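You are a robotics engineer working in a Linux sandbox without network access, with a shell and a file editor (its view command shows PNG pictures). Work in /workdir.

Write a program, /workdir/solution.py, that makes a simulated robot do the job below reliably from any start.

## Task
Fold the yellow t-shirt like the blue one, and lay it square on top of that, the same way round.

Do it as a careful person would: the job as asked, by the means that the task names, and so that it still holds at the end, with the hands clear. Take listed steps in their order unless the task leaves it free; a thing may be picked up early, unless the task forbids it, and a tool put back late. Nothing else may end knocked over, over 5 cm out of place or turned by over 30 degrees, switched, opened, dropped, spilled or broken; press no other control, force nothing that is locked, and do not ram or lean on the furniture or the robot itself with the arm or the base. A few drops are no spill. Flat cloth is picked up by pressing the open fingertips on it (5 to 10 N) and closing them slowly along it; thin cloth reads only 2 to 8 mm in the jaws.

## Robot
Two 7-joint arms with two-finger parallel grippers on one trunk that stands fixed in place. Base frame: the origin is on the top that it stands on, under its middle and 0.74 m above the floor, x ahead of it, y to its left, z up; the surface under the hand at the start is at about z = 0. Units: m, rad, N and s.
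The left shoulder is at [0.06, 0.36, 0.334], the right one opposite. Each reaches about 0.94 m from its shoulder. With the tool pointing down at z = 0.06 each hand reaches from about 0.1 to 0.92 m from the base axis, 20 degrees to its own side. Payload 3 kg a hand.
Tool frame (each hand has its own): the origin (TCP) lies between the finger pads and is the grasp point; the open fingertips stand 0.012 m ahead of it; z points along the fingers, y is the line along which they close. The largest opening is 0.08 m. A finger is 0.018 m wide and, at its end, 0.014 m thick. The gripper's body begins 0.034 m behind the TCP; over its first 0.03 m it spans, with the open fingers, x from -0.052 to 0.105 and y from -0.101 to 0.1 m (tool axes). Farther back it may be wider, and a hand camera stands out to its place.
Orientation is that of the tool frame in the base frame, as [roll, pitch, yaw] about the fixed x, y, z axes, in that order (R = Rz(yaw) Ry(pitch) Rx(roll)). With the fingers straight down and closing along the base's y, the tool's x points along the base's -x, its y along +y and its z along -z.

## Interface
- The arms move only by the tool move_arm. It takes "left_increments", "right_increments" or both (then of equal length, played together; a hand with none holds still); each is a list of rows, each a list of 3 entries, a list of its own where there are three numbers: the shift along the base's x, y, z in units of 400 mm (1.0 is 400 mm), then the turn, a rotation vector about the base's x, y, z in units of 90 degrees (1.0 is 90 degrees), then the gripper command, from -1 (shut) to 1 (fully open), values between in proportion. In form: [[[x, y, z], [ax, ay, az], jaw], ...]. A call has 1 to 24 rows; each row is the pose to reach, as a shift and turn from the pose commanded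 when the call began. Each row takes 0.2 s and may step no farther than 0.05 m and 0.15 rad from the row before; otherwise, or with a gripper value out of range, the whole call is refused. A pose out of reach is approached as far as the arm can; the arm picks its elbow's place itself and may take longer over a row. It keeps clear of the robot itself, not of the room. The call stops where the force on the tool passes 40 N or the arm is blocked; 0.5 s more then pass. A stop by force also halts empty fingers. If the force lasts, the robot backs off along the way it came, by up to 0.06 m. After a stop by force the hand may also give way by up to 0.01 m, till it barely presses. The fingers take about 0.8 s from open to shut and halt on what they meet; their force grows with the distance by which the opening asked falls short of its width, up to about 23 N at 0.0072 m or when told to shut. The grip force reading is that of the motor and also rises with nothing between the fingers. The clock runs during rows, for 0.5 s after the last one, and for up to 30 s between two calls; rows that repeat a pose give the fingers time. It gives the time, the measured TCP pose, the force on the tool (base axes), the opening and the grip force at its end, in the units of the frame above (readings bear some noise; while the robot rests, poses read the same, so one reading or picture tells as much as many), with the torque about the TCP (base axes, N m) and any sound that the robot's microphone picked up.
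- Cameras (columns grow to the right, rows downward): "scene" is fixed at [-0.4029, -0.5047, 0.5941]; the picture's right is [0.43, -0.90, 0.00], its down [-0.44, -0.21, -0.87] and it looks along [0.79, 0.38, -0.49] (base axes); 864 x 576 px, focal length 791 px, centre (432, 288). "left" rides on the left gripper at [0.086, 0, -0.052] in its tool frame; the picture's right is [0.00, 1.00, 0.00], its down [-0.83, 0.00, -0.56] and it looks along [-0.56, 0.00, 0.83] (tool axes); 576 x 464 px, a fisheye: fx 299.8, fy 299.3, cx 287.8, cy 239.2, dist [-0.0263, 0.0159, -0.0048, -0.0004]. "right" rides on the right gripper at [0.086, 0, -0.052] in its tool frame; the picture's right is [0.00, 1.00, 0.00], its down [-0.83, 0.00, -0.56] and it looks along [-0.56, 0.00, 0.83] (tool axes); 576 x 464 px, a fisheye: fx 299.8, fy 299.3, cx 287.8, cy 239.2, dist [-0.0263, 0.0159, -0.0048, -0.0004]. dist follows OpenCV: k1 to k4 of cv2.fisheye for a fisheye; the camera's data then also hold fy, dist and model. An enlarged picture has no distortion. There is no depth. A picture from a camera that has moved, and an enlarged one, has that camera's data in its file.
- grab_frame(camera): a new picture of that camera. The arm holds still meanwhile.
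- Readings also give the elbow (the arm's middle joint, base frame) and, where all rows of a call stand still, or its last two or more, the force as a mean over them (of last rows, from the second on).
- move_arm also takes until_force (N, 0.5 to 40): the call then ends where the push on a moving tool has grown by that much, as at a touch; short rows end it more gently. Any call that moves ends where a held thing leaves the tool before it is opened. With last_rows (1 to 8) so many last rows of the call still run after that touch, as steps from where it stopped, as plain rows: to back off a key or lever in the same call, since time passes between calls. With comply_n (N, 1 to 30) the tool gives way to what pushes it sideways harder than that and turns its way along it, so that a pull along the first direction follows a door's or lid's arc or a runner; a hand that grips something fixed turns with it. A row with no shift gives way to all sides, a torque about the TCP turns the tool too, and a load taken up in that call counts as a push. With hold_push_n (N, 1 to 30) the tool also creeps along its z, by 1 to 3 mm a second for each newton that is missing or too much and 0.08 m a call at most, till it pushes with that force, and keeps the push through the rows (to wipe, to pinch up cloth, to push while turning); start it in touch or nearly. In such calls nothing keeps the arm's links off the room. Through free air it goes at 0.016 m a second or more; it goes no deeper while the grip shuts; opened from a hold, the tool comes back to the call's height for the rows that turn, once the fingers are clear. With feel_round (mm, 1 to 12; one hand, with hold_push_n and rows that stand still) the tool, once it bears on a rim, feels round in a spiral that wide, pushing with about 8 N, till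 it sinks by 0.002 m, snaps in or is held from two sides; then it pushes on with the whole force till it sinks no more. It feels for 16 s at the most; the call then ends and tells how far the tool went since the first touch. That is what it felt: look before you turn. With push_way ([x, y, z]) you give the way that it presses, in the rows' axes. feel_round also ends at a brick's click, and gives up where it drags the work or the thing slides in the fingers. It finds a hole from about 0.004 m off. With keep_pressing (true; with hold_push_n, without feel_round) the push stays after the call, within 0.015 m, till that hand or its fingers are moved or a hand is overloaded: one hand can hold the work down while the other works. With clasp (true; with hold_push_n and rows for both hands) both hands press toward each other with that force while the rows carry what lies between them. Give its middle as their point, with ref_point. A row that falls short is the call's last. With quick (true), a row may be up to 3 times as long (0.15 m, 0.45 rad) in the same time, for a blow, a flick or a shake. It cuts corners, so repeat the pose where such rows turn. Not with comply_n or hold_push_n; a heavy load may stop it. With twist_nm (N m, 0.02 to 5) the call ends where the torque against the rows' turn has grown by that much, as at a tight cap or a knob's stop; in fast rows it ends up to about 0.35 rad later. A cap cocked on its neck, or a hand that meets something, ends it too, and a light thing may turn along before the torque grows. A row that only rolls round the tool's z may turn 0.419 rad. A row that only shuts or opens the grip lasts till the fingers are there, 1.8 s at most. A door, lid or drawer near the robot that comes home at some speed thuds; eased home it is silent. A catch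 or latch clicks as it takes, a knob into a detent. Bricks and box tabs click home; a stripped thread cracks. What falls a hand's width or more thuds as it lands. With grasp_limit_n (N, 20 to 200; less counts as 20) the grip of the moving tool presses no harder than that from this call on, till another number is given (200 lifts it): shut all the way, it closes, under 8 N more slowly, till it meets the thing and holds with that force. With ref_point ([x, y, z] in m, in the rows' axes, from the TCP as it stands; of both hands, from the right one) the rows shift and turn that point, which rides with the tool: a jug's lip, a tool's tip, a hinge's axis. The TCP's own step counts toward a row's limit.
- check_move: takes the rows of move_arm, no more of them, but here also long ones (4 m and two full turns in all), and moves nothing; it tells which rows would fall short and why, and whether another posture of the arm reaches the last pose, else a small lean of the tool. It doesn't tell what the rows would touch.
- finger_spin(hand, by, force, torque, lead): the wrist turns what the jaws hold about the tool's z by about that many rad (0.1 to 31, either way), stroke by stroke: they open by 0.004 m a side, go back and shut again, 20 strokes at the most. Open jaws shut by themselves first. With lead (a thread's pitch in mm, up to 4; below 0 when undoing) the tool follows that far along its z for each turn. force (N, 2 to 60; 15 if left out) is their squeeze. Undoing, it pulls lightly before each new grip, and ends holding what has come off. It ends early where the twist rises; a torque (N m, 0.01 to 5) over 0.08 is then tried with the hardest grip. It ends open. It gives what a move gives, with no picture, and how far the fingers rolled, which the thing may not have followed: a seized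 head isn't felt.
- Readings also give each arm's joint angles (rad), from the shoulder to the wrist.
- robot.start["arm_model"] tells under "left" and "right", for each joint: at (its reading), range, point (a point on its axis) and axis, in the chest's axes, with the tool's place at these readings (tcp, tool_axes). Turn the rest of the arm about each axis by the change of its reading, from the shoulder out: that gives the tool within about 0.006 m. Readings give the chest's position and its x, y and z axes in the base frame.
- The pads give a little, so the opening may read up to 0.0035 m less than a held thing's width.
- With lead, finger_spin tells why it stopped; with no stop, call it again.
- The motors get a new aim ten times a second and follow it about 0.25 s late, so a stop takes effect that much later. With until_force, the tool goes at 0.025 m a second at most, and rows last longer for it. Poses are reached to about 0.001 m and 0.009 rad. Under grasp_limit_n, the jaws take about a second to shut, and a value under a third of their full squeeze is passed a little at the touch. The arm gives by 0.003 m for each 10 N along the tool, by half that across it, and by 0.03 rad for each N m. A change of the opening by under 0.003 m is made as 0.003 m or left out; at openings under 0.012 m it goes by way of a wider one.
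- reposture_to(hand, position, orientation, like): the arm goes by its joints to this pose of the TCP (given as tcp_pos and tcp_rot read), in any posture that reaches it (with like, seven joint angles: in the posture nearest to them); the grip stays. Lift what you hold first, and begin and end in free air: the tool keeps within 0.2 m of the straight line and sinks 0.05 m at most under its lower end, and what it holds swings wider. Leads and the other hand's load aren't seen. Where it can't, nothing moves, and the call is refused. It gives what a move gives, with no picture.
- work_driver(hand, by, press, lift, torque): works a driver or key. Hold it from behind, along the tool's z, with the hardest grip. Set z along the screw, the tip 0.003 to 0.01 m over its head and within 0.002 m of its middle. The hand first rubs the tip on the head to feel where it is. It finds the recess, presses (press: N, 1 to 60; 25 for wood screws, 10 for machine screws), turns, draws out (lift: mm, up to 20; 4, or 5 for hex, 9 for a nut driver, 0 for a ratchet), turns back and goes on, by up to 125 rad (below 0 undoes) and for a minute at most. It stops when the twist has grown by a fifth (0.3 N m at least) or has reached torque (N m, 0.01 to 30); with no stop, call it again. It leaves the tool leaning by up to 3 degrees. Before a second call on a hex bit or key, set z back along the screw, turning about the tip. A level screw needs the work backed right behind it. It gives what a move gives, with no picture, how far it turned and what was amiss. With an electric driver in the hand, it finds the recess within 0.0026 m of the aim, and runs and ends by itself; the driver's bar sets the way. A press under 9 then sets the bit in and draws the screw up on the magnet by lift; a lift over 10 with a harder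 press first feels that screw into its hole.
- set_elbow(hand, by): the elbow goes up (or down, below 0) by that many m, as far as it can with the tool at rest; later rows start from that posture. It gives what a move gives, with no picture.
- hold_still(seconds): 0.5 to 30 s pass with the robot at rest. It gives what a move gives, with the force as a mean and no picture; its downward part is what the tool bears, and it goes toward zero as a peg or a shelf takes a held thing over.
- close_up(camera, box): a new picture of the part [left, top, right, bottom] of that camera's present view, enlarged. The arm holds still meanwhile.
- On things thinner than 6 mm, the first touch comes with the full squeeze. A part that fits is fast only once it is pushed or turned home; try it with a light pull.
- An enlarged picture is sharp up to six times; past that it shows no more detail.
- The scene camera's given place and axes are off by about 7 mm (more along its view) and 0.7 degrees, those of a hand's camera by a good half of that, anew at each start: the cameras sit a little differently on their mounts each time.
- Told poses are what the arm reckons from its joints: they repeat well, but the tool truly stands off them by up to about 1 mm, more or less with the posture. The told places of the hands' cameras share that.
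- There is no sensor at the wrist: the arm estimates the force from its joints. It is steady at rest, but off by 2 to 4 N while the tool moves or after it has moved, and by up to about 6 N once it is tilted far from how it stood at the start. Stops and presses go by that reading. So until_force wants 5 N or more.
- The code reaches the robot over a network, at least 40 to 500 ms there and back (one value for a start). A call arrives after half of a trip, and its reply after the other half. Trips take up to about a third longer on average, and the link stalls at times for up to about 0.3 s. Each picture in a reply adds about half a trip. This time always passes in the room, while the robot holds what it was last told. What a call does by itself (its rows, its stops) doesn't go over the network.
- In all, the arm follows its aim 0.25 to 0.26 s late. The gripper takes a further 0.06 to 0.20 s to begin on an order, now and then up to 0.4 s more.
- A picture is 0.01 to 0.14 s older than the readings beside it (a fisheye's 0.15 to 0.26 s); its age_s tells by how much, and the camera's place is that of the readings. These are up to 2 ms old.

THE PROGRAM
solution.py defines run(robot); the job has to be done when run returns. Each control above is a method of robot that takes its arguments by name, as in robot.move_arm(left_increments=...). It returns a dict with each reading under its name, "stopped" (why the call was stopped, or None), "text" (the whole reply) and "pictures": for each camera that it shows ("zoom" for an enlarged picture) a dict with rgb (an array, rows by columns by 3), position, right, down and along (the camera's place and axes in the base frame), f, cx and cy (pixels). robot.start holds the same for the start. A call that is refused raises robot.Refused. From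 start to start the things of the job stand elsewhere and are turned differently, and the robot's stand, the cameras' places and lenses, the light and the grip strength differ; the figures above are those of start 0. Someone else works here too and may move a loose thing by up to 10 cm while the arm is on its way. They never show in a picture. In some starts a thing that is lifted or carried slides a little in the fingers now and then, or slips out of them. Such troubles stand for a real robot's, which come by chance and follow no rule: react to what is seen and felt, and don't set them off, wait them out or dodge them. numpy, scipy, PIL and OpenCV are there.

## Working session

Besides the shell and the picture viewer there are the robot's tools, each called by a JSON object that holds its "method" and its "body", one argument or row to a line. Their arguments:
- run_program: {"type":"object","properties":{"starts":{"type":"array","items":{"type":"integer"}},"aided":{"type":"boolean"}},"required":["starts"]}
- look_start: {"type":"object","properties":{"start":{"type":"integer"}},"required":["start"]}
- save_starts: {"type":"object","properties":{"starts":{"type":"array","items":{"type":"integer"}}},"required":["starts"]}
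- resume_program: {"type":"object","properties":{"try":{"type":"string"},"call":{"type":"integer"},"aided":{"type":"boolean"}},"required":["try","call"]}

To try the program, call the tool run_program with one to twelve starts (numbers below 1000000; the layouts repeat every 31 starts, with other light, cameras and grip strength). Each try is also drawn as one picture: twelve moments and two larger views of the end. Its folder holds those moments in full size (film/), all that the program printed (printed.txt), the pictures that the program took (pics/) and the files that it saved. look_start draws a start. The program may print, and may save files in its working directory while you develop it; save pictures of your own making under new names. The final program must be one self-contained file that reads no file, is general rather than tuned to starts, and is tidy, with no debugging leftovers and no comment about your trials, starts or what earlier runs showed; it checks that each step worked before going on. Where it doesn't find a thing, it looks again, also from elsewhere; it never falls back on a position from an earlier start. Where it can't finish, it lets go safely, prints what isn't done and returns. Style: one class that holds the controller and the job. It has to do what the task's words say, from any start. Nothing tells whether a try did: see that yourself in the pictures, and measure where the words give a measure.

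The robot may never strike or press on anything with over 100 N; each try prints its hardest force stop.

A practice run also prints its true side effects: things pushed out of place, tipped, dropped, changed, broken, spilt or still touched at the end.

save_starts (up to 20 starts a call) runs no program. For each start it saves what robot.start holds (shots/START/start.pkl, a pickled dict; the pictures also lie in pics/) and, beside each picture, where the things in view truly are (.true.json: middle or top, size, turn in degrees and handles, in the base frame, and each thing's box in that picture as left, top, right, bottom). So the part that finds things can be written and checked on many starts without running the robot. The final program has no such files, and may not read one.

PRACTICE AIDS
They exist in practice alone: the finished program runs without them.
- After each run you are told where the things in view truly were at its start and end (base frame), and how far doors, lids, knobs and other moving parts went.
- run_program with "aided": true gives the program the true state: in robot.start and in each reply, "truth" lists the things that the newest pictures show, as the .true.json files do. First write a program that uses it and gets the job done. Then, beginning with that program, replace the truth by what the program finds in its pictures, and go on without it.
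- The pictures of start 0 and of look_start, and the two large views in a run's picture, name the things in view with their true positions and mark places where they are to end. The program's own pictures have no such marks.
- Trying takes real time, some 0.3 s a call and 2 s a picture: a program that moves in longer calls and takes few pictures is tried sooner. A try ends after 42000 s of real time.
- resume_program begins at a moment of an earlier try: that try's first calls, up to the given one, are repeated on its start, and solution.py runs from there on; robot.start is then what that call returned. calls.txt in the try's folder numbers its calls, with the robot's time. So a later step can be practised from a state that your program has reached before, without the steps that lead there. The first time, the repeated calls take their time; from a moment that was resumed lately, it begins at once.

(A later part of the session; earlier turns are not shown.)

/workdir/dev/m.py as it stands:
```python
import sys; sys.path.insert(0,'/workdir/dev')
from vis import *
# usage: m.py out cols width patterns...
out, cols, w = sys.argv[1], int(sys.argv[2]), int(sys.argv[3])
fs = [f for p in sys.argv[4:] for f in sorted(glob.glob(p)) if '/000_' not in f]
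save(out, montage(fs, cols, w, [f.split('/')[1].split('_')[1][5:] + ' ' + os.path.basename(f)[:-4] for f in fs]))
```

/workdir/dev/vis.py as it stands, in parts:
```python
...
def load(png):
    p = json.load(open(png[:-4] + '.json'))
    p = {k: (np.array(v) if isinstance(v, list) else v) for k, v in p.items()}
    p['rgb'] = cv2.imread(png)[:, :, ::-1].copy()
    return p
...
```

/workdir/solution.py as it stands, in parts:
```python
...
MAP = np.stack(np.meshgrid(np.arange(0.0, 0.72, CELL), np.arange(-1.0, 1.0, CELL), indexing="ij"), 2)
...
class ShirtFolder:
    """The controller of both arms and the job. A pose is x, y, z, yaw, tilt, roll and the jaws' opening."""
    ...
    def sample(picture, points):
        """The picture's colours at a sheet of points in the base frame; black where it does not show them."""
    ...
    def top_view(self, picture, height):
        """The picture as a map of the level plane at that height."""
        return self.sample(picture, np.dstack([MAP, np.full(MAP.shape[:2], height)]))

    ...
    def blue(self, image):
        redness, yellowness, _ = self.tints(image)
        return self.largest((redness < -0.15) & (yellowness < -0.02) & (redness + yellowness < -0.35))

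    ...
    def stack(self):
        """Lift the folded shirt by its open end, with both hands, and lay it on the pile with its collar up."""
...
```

View /workdir/tmp/a.png

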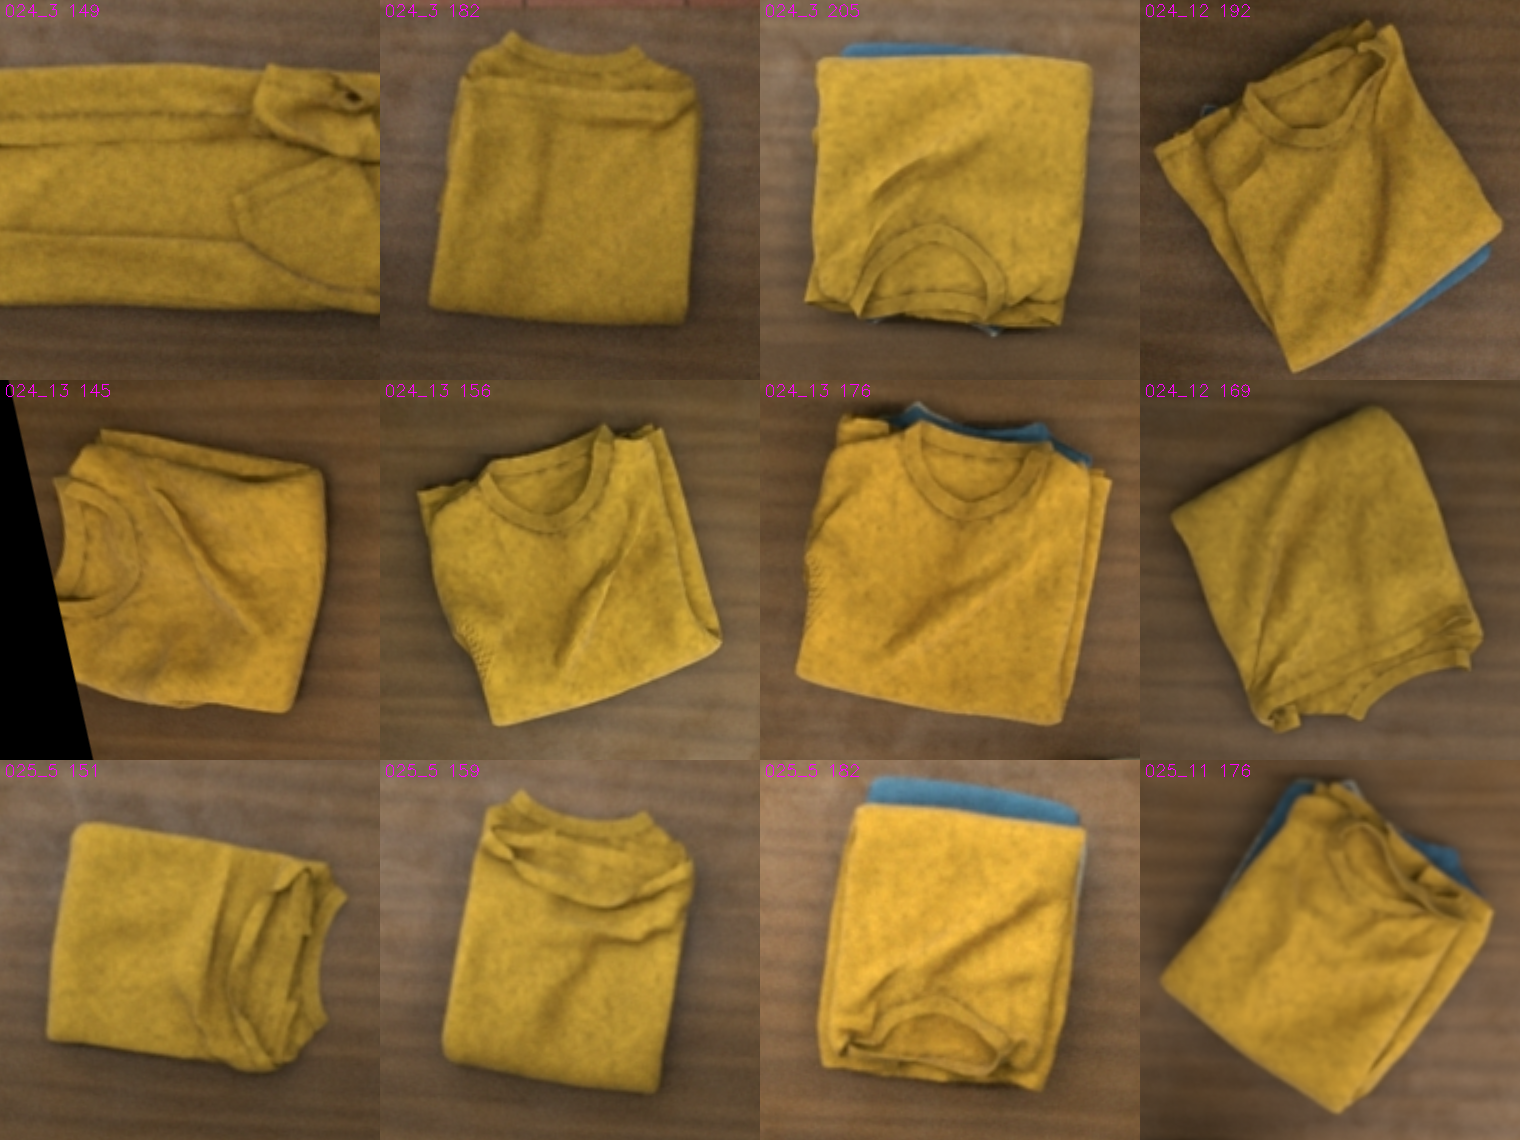

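```bash
cd /workdir; for r in 024_start3 024_start13 024_start12 025_start5 025_start11 025_start8 025_start25 025_start19 025_start29; do echo "== $r"; grep -v " plan \| press \|faults\|folded .* t-shirt" runs/$r/log.txt | awk '/ strip box/{buf=prev"\n"$0; on=1; prev=$0; next} on{buf=buf"\n"$0} / stages /{if(on){print buf; exit}} {prev=$0}' | sed 's/ F\[[^]]*\]//g; s/ q=\[[^]]*\]//g; s/cross [-0-9.]* //; s/ open .*//' | cut -c1-230; done
```

```text
== 024_start3
 309.0  2035 <right> [[0.271, -0.161, 0.008], [0.377, -0.172, 0.01], [0.389, -0.518, 0.031], [0.351, -0.507, 0.009]] neck [0.326, -0.585, 0.002]
 309.0  2036 strip box=[ 0.324 -0.371 -1.588  0.425  0.194] over=0.006
 309.0  2036 half up=False landing=[ 0.319 -0.545] radius=0.182
 329.3  2087 pinched l:[ 0.251 -0.178  0.02  -3.095  0.412  0.11 ] w=0.0032 r:[ 0.4   -0.18   0.021  2.994 -0.44   0.103] w=0.003
 333.7  2118 <left> [[0.269, -0.089, 0.174], [0.379, -0.096, 0.178], [0.383, -0.251, 0.032], [0.343, -0.24, 0.009]] neck [0.316, -0.317, 0.002]
 333.7  2118 hem shift=[-0.015 -0.018] spans=[0.158 0.154]
 333.7  2121 hem shift=[-0.025 -0.024] spans=[0.178 0.154]
 348.9  2178 <left> [[0.252, -0.288, 0.012], [0.36, -0.291, 0.012], [0.373, -0.258, 0.017], [0.343, -0.239, 0.005]] neck [0.317, -0.315, 0.002]
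 348.9  2179 survey table=[ 0.512 -0.826  0.57 ] walls=[-0.213  1.    -0.846  0.59 ] pile=[0.335 0.116 3.067 0.204 0.171] shirt=[ 0.312 -0.201]
 355.1  2186 packet box=[ 0.313 -0.203 -1.637  0.216  0.201] front=0.165 offset=[0.018 0.018] over=0.009 fill=1.006
 355.1  2186 stages best=[ 0.029  0.358 -0.163 -0.037  1.6  ]
== 024_start13
 247.7  1803 <left> [[0.329, 0.456, 0.007], [0.436, 0.431, 0.01], [0.302, 0.132, 0.03], [0.36, 0.109, 0.005]] neck [0.329, 0.033, 0.002]
 247.7  1804 strip box=[ 0.359  0.241 -1.738  0.421  0.19 ] over=0.011
 247.7  1804 half up=True landing=[0.389 0.432] radius=0.186
 266.7  1845 pinched l:[ 0.402  0.05   0.021 -3.239 -0.432 -0.105] w=0.0023 r:[ 0.256  0.075  0.021  2.924  0.478 -0.112] w=0.0023
 270.0  1877 <left> [[0.295, 0.291, 0.007], [0.407, 0.269, 0.01], [0.393, 0.138, 0.079], [0.319, 0.121, 0.034]] neck [0.33, 0.077, 0.178]
 270.0  1877 hem shift=[-0.015  0.01 ] spans=[0.167 0.16 ]
 270.0  1881 <right> [[0.295, 0.291, 0.007], [0.407, 0.269, 0.01], [0.422, 0.108, 0.08], [0.317, 0.118, 0.033]] neck [0.33, 0.077, 0.178]
 270.0  1881 hem shift=[-0.01   0.014] spans=[0.163 0.16 ]
 287.6  1941 <left> [[0.297, 0.294, 0.007], [0.409, 0.268, 0.009], [0.389, 0.193, 0.01], [0.303, 0.141, 0.007]] neck [0.358, 0.291, 0.013]
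 287.6  1942 survey table=[ 0.664 -0.718  0.676] walls=[-0.2    0.664 -0.738  0.696] pile=[ 0.301 -0.22  -0.131  0.203  0.169] shirt=[0.341 0.189]
 294.2  1949 packet box=[0.343 0.191 1.413 0.202 0.204] front=0.893 offset=[-0.003  0.004] over=0.006 fill=1.008
 294.2  1949 stages best=[ 0.027  0.373  0.131  0.213 -1.2  ]
== 024_start12
 288.0  2310 <right> [[0.298, 0.116, 0.008], [0.405, 0.109, 0.01], [0.358, -0.203, 0.021], [0.409, -0.219, 0.005]] neck [0.385, -0.306, 0.002]
 288.0  2311 strip box=[ 0.365 -0.096 -1.559  0.424  0.192] over=0.005
 288.0  2311 half up=False landing=[ 0.37  -0.274] radius=0.182
 305.9  2349 pinched l:[ 0.287  0.092  0.022 -3.093  0.595  0.114] w=0.0031 r:[ 0.44   0.095  0.021  3.053 -0.442  0.107] w=0.0027
 309.9  2379 <left> [[0.297, -0.097, 0.175], [0.409, -0.096, 0.175], [0.356, -0.202, 0.021], [0.409, -0.219, 0.005]] neck [0.385, -0.306, 0.002]
 309.9  2379 hem shift=[-0.006 -0.017] spans=[0.137 0.132]
 309.9  2381 hem shift=[-0.019 -0.017] spans=[0.151 0.132]
 324.8  2429 <left> [[0.279, -0.306, 0.014], [0.402, -0.285, 0.016], [0.349, -0.21, 0.022], [0.408, -0.223, 0.005]] neck [0.388, -0.309, 0.002]
 324.8  2430 survey table=[ 0.66  -0.924  0.48 ] walls=[-0.2    0.66  -0.944  0.5  ] pile=[ 0.317 -0.505  0.556  0.205  0.169] shirt=[ 0.363 -0.205]
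 332.1  2436 packet box=[ 0.362 -0.206 -1.585  0.207  0.2  ] front=0.173 offset=[-0.018  0.002] over=0.013 fill=1.009
 332.1  2436 stages best=[ 0.031  0.422 -0.006 -2.785 -1.2  ]
== 025_start5
 231.6  1558 <right> [[0.31, -0.161, 0.008], [0.367, -0.17, 0.017], [0.342, -0.528, 0.018], [0.357, -0.518, 0.005]] neck [0.299, -0.585, 0.002]
 231.6  1559 strip box=[ 0.311 -0.378 -1.674  0.423  0.171] over=0.009
 231.6  1559 half up=False landing=[ 0.291 -0.541] radius=0.173
 252.1  1634 pinched l:[ 0.265 -0.188  0.017 -0.102 -0.091 -0.051] w=0.0042 r:[ 0.394 -0.202  0.018  2.95  -0.389  0.051] w=0.0061
 257.0  1686 <left> [[0.313, -0.061, 0.188], [0.382, -0.067, 0.178], [0.378, -0.2, 0.018], [0.392, -0.19, 0.005]] neck [0.334, -0.257, 0.002]
 257.0  1686 hem shift=[0.005 0.023] spans=[0.127 0.122]
 257.0  1688 hem shift=[-0.001  0.022] spans=[0.132 0.122]
 275.9  1772 <left> [[0.294, -0.237, 0.014], [0.361, -0.245, 0.009], [0.376, -0.202, 0.012], [0.391, -0.19, 0.005]] neck [0.332, -0.257, 0.002]
 275.9  1773 survey table=[ 0.512 -0.728  0.676] walls=[-0.213  1.    -0.748  0.696] pile=[0.312 0.237 2.99  0.203 0.169] shirt=[ 0.337 -0.151]
 280.5  1779 packet box=[ 0.336 -0.151 -1.728  0.213  0.176] front=0.35 offset=[ 0.019 -0.017] over=0.01 fill=1.013
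 280.5  1779 stages best=[ 0.027  0.351 -0.111 -0.128  1.6  ]
== 025_start11
 232.8  1643 <right> [[0.33, 0.13, 0.007], [0.4, 0.123, 0.01], [0.316, -0.176, 0.019], [0.401, -0.215, 0.011]] neck [0.363, -0.292, 0.002]
 232.8  1643 strip box=[ 0.346 -0.078 -1.611  0.42   0.164] over=0.006
 232.8  1643 half up=False landing=[ 0.34 -0.24] radius=0.171
 258.0  1736 pinched l:[ 0.292  0.107  0.016 -0.033 -0.038 -0.055] w=0.0046 r:[ 0.418  0.102  0.019 -0.114  0.697 -0.047] w=0.0038
 261.3  1778 <left> [[0.317, -0.071, 0.174], [0.395, -0.088, 0.18], [0.317, -0.172, 0.019], [0.401, -0.213, 0.01]] neck [0.362, -0.289, 0.002]
 261.3  1778 hem shift=[ 0.012 -0.007] spans=[0.124 0.112]
 261.3  1781 hem shift=[-0.004  0.002] spans=[0.113 0.112]
 278.4  1920 <left> [[0.32, -0.302, 0.014], [0.391, -0.297, 0.026], [0.312, -0.208, 0.017], [0.393, -0.248, 0.008]] neck [0.354, -0.322, 0.002]
 278.4  1920 survey table=[ 0.654 -0.912  0.484] walls=[-0.2    0.654 -0.932  0.504] pile=[ 0.294 -0.458 -0.538  0.2    0.166] shirt=[ 0.34  -0.213]
 283.8  1926 packet box=[ 0.341 -0.213 -1.623  0.21   0.182] front=0.235 offset=[ 0.012 -0.017] over=0.01 fill=0.997
 283.8  1926 stages best=[ 0.033  0.476 -0.053  3.06  -1.6  ]
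== 025_start8
 355.9  2556 <right> [[0.3, -0.161, 0.006], [0.367, -0.175, 0.014], [0.341, -0.527, 0.02], [0.365, -0.506, 0.006]] neck [0.303, -0.581, 0.002]
 355.9  2557 strip box=[ 0.306 -0.377 -1.645  0.423  0.163] over=0.011
 355.9  2557 half up=False landing=[ 0.292 -0.541] radius=0.172
 369.4  2610 pinched l:[ 0.257 -0.192  0.017 -0.163 -0.248 -0.053] w=0.0046 r:[ 0.38  -0.201  0.018 -0.162  0.726 -0.046] w=0.0046
 373.8  2655 <left> [[0.299, -0.052, 0.168], [0.375, -0.072, 0.169], [0.36, -0.208, 0.02], [0.383, -0.188, 0.007]] neck [0.322, -0.264, 0.002]
 373.8  2655 hem shift=[0.014 0.007] spans=[0.129 0.119]
 373.8  2657 <right> [[0.299, -0.052, 0.168], [0.375, -0.073, 0.169], [0.36, -0.208, 0.02], [0.383, -0.188, 0.007]] neck [0.322, -0.264, 0.002]
 373.8  2657 hem shift=[-0.004  0.001] spans=[0.124 0.119]
 387.9  2751 <left> [[0.298, -0.251, 0.009], [0.378, -0.247, 0.027], [0.36, -0.213, 0.01], [0.383, -0.19, 0.005]] neck [0.322, -0.265, 0.002]
 387.9  2752 survey table=[ 0.512 -0.832  0.576] walls=[-0.213  1.    -0.852  0.596] pile=[ 0.262  0.116 -2.913  0.2    0.168] shirt=[ 0.32  -0.164]
 393.4  2758 packet box=[ 0.324 -0.165 -1.658  0.207  0.179] front=0.258 offset=[-0.01   0.015] over=0.012 fill=1.011
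 393.4  2758 stages best=[ 0.028  0.354 -0.125 -0.058  1.6  ]
== 025_start25
 266.2  1713 <right> [[0.273, -0.184, 0.006], [0.338, -0.202, 0.014], [0.371, -0.558, 0.009], [0.326, -0.538, 0.005]] neck [0.277, -0.609, 0.002]
 266.2  1714 strip box=[ 0.292 -0.397 -1.648  0.425  0.177] over=0.011
 266.2  1715 half up=False landing=[ 0.281 -0.557] radius=0.172
 283.9  1796 pinched l:[ 0.241 -0.207  0.017 -0.091 -0.197 -0.056] w=0.0039 r:[ 0.373 -0.215  0.018 -0.203  0.698 -0.049] w=0.0039
 288.4  1847 <left> [[0.276, -0.06, 0.189], [0.359, -0.076, 0.178], [0.393, -0.212, 0.009], [0.347, -0.195, 0.005]] neck [0.298, -0.266, 0.002]
 288.4  1847 hem shift=[-0.002  0.01 ] spans=[0.14  0.135]
 288.4  1852 hem shift=[-0.01   0.009] spans=[0.137 0.135]
 299.4  1927 <left> [[0.258, -0.246, 0.022], [0.339, -0.24, 0.019], [0.395, -0.221, 0.006], [0.345, -0.2, 0.005]] neck [0.294, -0.269, 0.002]
 299.4  1928 survey table=[ 0.466 -0.876  0.528] walls=[-0.259  1.    -0.896  0.548] pile=[0.22  0.167 2.608 0.205 0.172] shirt=[ 0.307 -0.157]
 306.0  1935 packet box=[ 0.306 -0.159 -1.697  0.221  0.182] front=0.397 offset=[-0.007 -0.018] over=0.013 fill=1.015
 306.0  1935 stages best=[ 0.033  0.306 -0.079  0.103  1.8  ]
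== 025_start19
 244.9  1902 <left> [[0.226, 0.557, 0.016], [0.337, 0.528, 0.009], [0.243, 0.212, 0.028], [0.344, 0.236, 0.01]] neck [0.308, 0.132, 0.002]
 244.9  1903 strip box=[ 0.295  0.338 -1.591  0.415  0.174] over=0.008
 244.9  1903 half up=True landing=[0.297 0.558] radius=0.197
 267.6  2002 pinched l:[ 0.351  0.158  0.018 -2.938 -0.45  -0.04 ] w=0.0042 r:[ 0.231  0.164  0.017 -0.037 -0.147  0.046] w=0.0035
 272.2  2066 <left> [[0.224, 0.215, 0.016], [0.338, 0.184, 0.009], [0.302, 0.104, 0.063], [0.282, 0.055, 0.026]] neck [0.307, 0.036, 0.184]
 272.2  2066 hem shift=[ 0.005 -0.007] spans=[0.154 0.136]
 272.2  2070 <right> [[0.224, 0.215, 0.016], [0.338, 0.184, 0.009], [0.299, 0.103, 0.063], [0.282, 0.054, 0.026]] neck [0.307, 0.035, 0.184]
 272.2  2070 hem shift=[ 0.004 -0.003] spans=[0.138 0.136]
 291.4  2182 <left> [[0.227, 0.221, 0.002], [0.338, 0.189, 0.008], [0.301, 0.147, 0.005], [0.286, 0.076, 0.016]] neck [0.314, 0.245, 0.007]
 291.4  2183 survey table=[ 0.604 -0.566  0.828] walls=[-0.2    0.604 -0.586  0.848] pile=[ 0.193 -0.15   0.454  0.205  0.172] shirt=[0.294 0.128]
 301.0  2192 packet box=[0.295 0.136 1.588 0.212 0.187] front=0.746 offset=[-0.012  0.012] over=0.009 fill=1.001
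 301.0  2192 stages best=[ 0.028  0.355  0.116  0.188 -1.4  ]
== 025_start29
 407.0  2773 <right> [[0.307, -0.167, 0.007], [0.401, -0.195, 0.012], [0.379, -0.519, 0.021], [0.355, -0.52, 0.005]] neck [0.307, -0.585, 0.002]
 407.0  2773 strip box=[ 0.312 -0.375 -1.643  0.415  0.171] over=0.007
 407.0  2774 half up=False landing=[ 0.297 -0.533] radius=0.169
 429.7  2854 pinched l:[ 0.26  -0.19   0.017 -0.028 -0.075 -0.06 ] w=0.0042 r:[ 0.386 -0.198  0.018  2.901 -0.405  0.051] w=0.0027
 434.4  2896 <left> [[0.299, -0.073, 0.172], [0.399, -0.114, 0.159], [0.373, -0.242, 0.021], [0.349, -0.243, 0.005]] neck [0.3, -0.306, 0.002]
 434.4  2896 hem shift=[-0.022 -0.009] spans=[0.139 0.123]
 434.4  2902 hem shift=[-0.028 -0.003] spans=[0.136 0.123]
 453.6  2963 <left> [[0.265, -0.284, 0.03], [0.385, -0.266, 0.012], [0.37, -0.246, 0.011], [0.349, -0.249, 0.005]] neck [0.305, -0.315, 0.002]
 453.6  2964 survey table=[ 0.512 -0.822  0.57 ] walls=[-0.213  1.    -0.842  0.59 ] pile=[0.232 0.07  2.594 0.203 0.173] shirt=[ 0.295 -0.203]
 461.5  2971 packet box=[ 0.296 -0.203 -1.527  0.215  0.181] front=0.309 offset=[-0.018 -0.008] over=0.01 fill=0.997
 461.5  2971 stages best=[ 0.031  0.371 -0.183 -0.127  1.4  ]
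```

```bash
cd /workdir; python dev/m.py tmp/a.png 4 400 'runs/024_start3/v*hem.png' 'runs/024_start13/v*hem.png' 'runs/024_start12/v*hem.png' 'runs/025_start19/v*hem.png' 'runs/025_start11/v*hem.png' 'runs/025_start29/v*hem.png'
```

```text
(no output)
```

View /workdir/tmp/a.png

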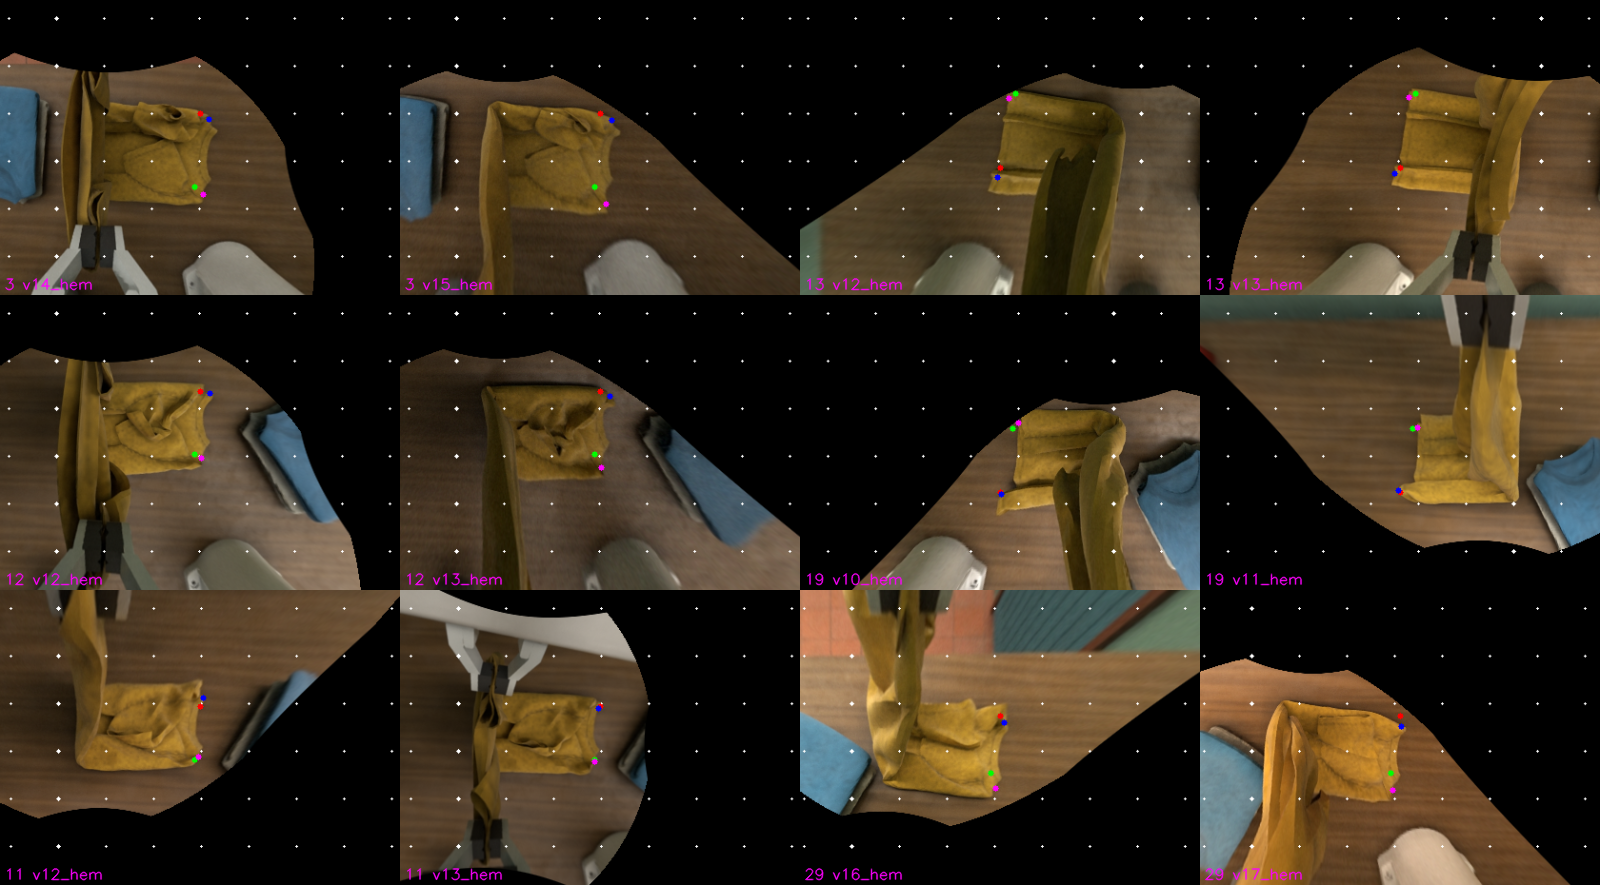

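```bash
cd /workdir; cat > tmp/t3.py <<'E'
import sys; sys.path[:0]=['/workdir/dev','/workdir']
import numpy as np, cv2, glob, vis, os
from solution import *
x=ShirtFolder.__new__(ShirtFolder); ims=[]
for r in ['024_start3','024_start13','024_start12']:
    z=sorted(glob.glob(f"runs/{r}/pics/*zoom.png"))
    p=vis.load(z[-4]); m=x.blue(x.top_view(p,.04)); c=MAP[m].mean(0); R=.15;N=500
    g=np.stack(np.meshgrid(c[0]+np.linspace(R,-R,N),c[1]+np.linspace(R,-R,N),indexing='ij'),2)
    ims.append(np.ascontiguousarray(x.sample(p,np.dstack([g,np.full(g.shape[:2],0.04)]))[...,::-1]))
row=np.hstack(ims)
b=[]
for r in ['024_start3','024_start13','024_start12']:
    f=sorted(glob.glob(f"runs/{r}/film/*"))
    print(f[-3:], os.listdir(f'runs/{r}'))
cv2.imwrite('tmp/a.png',row)
E
python tmp/t3.py; cat runs/024_start3/printed.txt | tail; ls shots | head -3; cat shots/3/pics/*left.true.json 2>/dev/null | head -c 2500
```

```text
['runs/024_start3/film/09_302s.png', 'runs/024_start3/film/10_362s.png', 'runs/024_start3/film/11_419s.png'] ['v05_grips.png', 'log.txt', 'film', 'v04_lie.png', 'calls.txt', 'v02_tip.png', 'solution.py', 'v09_fold.png', 'v12_strip.png', 'v10_strip.png', 'v17_packet.png', 'v14_hem.png', 'v03_slanting.png', 'v01_tip.png', 'v11_strip.png', 'v08_lie.png', 'v06_lie.png', 'v19_packet.png', 'v07_grips.png', 'v16_packet.png', 'v13_half.png', 'printed.txt', 'v15_hem.png', 'pics', 'v18_carry.png', 'film.png']
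['runs/024_start13/film/09_270s.png', 'runs/024_start13/film/10_320s.png', 'runs/024_start13/film/11_357s.png'] ['v05_grips.png', 'log.txt', 'film', 'v04_lie.png', 'calls.txt', 'v02_tip.png', 'solution.py', 'v09_fold.png', 'v16_carry.png', 'v10_strip.png', 'v17_packet.png', 'v11_half.png', 'v03_slanting.png', 'v13_hem.png', 'v01_tip.png', 'v08_lie.png', 'v06_lie.png', 'v07_grips.png', 'printed.txt', 'v12_hem.png', 'v15_packet.png', 'pics', 'film.png', 'v14_packet.png']
['runs/024_start12/film/09_288s.png', 'runs/024_start12/film/10_362s.png', 'runs/024_start12/film/11_400s.png'] ['v05_grips.png', 'log.txt', 'film', 'v04_lie.png', 'calls.txt', 'v02_tip.png', 'solution.py', 'v09_fold.png', 'v16_carry.png', 'v10_strip.png', 'v17_packet.png', 'v11_half.png', 'v03_slanting.png', 'v13_hem.png', 'v01_tip.png', 'v08_lie.png', 'v06_lie.png', 'v07_grips.png', 'printed.txt', 'v12_hem.png', 'v15_packet.png', 'pics', 'film.png', 'v14_packet.png']
Done: the yellow shirt lies folded on the blue one.
0
1
10
{"time_s": 0.0, "things": [{"name": "yellow t-shirt", "centre": [0.235, -0.148, 0.022], "corners": [[0.338, -0.104, 0.015], [0.208, -0.057, 0.016], [0.14, -0.205, 0.011], [0.317, -0.247, 0.005]], "top_z": 0.065, "own_corners": [[0.278, -0.113, 0.003], [0.232, -0.155, 0.002], [0.188, -0.097, 0.001], [0.306, -0.249, 0.002]], "lies_open": 0.22, "neck": [0.199, -0.194, 0.002]}, {"name": "folded blue t-shirt", "centre": [0.332, 0.112, 0.031], "size": [0.189, 0.229, 0.021], "yaw": 86.0, "tilt": 0, "foot_top_z": [0.021, 0.042], "box": [339, -91, 544, 33]}, {"name": "folded white t-shirt", "centre": [0.323, 0.113, 0.01], "size": [0.189, 0.229, 0.021], "yaw": 83.0, "tilt": 0, "foot_top_z": [-0.002, 0.022], "box": [329, -92, 475, 4]}]}
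```

View /workdir/tmp/a.png

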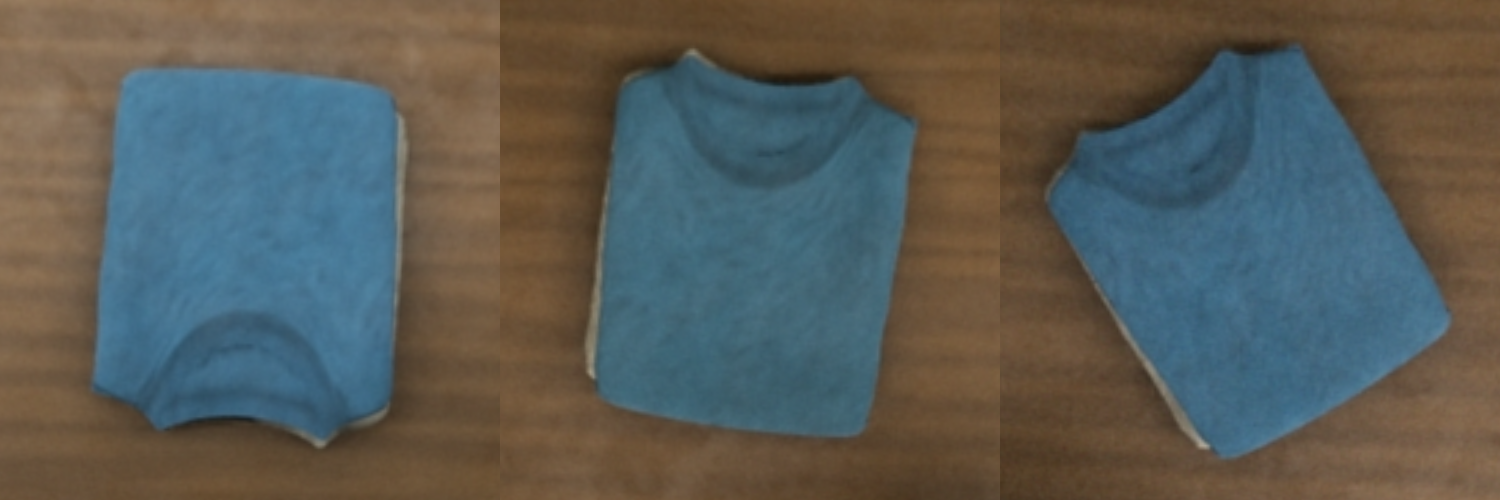

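```bash
cd /workdir; awk '$0 ~ /./' runs/024_start3/calls.txt | sed -n 150,200p | cut -c1-120; awk '$0 ~ /./' runs/024_start13/calls.txt | sed -n 115,160p | cut -c1-120; cat dev/dryall.sh; sed -n 1,200p dev/mock.py; ls dev
```

```text
150 386.0 s move_arm
151 387.1 s move_arm
152 388.1 s move_arm
153 389.2 s move_arm
154 390.3 s move_arm
155 391.3 s move_arm
156 393.4 s move_arm
157 397.9 s move_arm
158 398.0 s grab_frame
159 398.3 s grab_frame
160 398.6 s grab_frame
161 401.1 s move_arm
162 401.3 s grab_frame
163 401.5 s grab_frame
164 401.8 s grab_frame
165 403.7 s move_arm
166 410.6 s move_arm
167 415.5 s move_arm
168 415.7 s grab_frame
169 415.9 s close_up
170 418.5 s move_arm
171 418.7 s grab_frame
172 419.0 s grab_frame
115 291.1 s close_up
116 294.2 s move_arm
117 294.5 s grab_frame
118 294.8 s close_up
119 299.9 s move_arm
120 303.2 s move_arm
121 304.3 s move_arm
122 306.8 s move_arm
123 311.1 s move_arm
124 311.3 s grab_frame
125 311.6 s close_up
126 319.7 s move_arm
127 323.8 s move_arm
128 324.9 s move_arm
129 325.9 s move_arm
130 328.2 s move_arm
131 331.6 s move_arm
132 334.7 s move_arm
133 334.9 s grab_frame
134 335.2 s grab_frame
135 335.5 s grab_frame
136 338.2 s move_arm
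137 338.5 s grab_frame
138 338.8 s grab_frame
139 339.1 s grab_frame
140 341.3 s move_arm
141 348.2 s move_arm
142 353.1 s move_arm
143 353.3 s grab_frame
144 353.6 s close_up
145 355.9 s move_arm
146 356.1 s grab_frame
147 356.4 s grab_frame
#!/bin/sh
# dryall.sh script STARTS...
cd /workdir; export OMP_NUM_THREADS=1 OPENBLAS_NUM_THREADS=1; s=$1; shift
echo ${@:-$(seq 0 30)} | tr ' ' '\n' | xargs -P 2 -n 1 python dev/$s.py 2>&1 | sort -n | grep -v '^ \?[0-9]*$'
"""offline stand-in for the robot: kinematics only"""
import sys, pickle; sys.path.insert(0,'/workdir/dev')
import numpy as np, kin
from scipy.spatial.transform import Rotation as Rot
class Mock:
    class Refused(Exception): pass
    def __init__(s, start):
        s.n = start
        s.start = pickle.load(open(f'/workdir/shots/{start}/start.pkl','rb'))
        s.q = {h: np.array(s.start[h+'_joint angles'])[None] for h in ('left','right')}; s.t = 0; s.hist=[]
    def reply(s):
        r = dict(stopped=None, time=s.t, text='')
        for h, sd in (('left',1),('right',-1)):
            _,_,t,R = kin.fk(s.q[h], sd)
            r[h+'_tcp_pos']=t[0].tolist(); r[h+'_tcp_rot']=Rot.from_matrix(R[0]).as_euler('xyz').tolist(); r[h+'_joint angles']=s.q[h][0].tolist()
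            r[h+'_width']=0.006; r[h+'_ft_force']=[0,0,max(0,(0.018-t[0][2])*3000)]; r[h+'_grip_force']=20
        return r
    def move_arm(s, **kw):
        for h, sd in (('left',1),('right',-1)):
            rows = kw.get(h+'_increments')
            if not rows: continue
            _,_,t,R = kin.fk(s.q[h], sd); last=(np.zeros(3),Rot.identity())
            for sh, tu, j in rows:
                sh=np.array(sh)*.4; tu=Rot.from_rotvec(np.array(tu)*np.pi/2)
                assert np.linalg.norm(sh-last[0])<=(.15 if kw.get('quick') else .05) and (tu*last[1].inv()).magnitude()<=(.45 if kw.get('quick') else .15), 'step'
                last=(sh,tu)
                p=t[0]+sh
                if kw.get('until_force'): p[2]=max(p[2],0.014)
                s.q[h]=kin.ik(s.q[h],sd,p,tu.as_matrix()@R[0])
            n=len(rows)
        s.t += .2*n+.7
        return s.reply()
    def reposture_to(s, hand, position, orientation, like):
        s.q[hand]=kin.ik(np.array(like,float), 1 if hand=='left' else -1, np.array(position), Rot.from_euler('xyz',orientation).as_matrix(), it=20); s.t+=2
        return s.reply()
    def hold_still(s, seconds): s.t+=seconds; return s.reply()
    def grab_frame(s, camera):
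        import glob, vis
        d = glob.glob(f'/workdir/runs/00[567]_start{s.n}/pics/')[0]
        p = vis.load(d + {'left': '002_left.png', 'right': '003_right.png', 'scene': '000_scene.png'}[camera])
        return dict(pictures={camera: p}, time=s.t, truth=s.truth)
    def close_up(s, camera, box):
        r = s.grab_frame(camera); r['pictures']['zoom'] = r['pictures'][camera]; return r
    truth = [dict(name='yellow', own_corners=[[.25,-.6,0],[.48,-.55,0],[.48,-.2,0],[.1,-.3,0]], neck=[.3,-.18,0], top_z=0.01)]
base.py
build.sh
crop.py
devbase.py
dry.py
dryall.py
dryall.sh
dryearly.py
e1.py
e10.py
e11.py
e12.py
e13.py
e2.py
e3.py
e4.py
e5.py
e6.py
e7.py
e8.py
e9.py
fits.py
held.py
kin.py
lg.sh
lies.py
m.py
mock.py
presses.py
synth.py
synth2.py
vis.py
```

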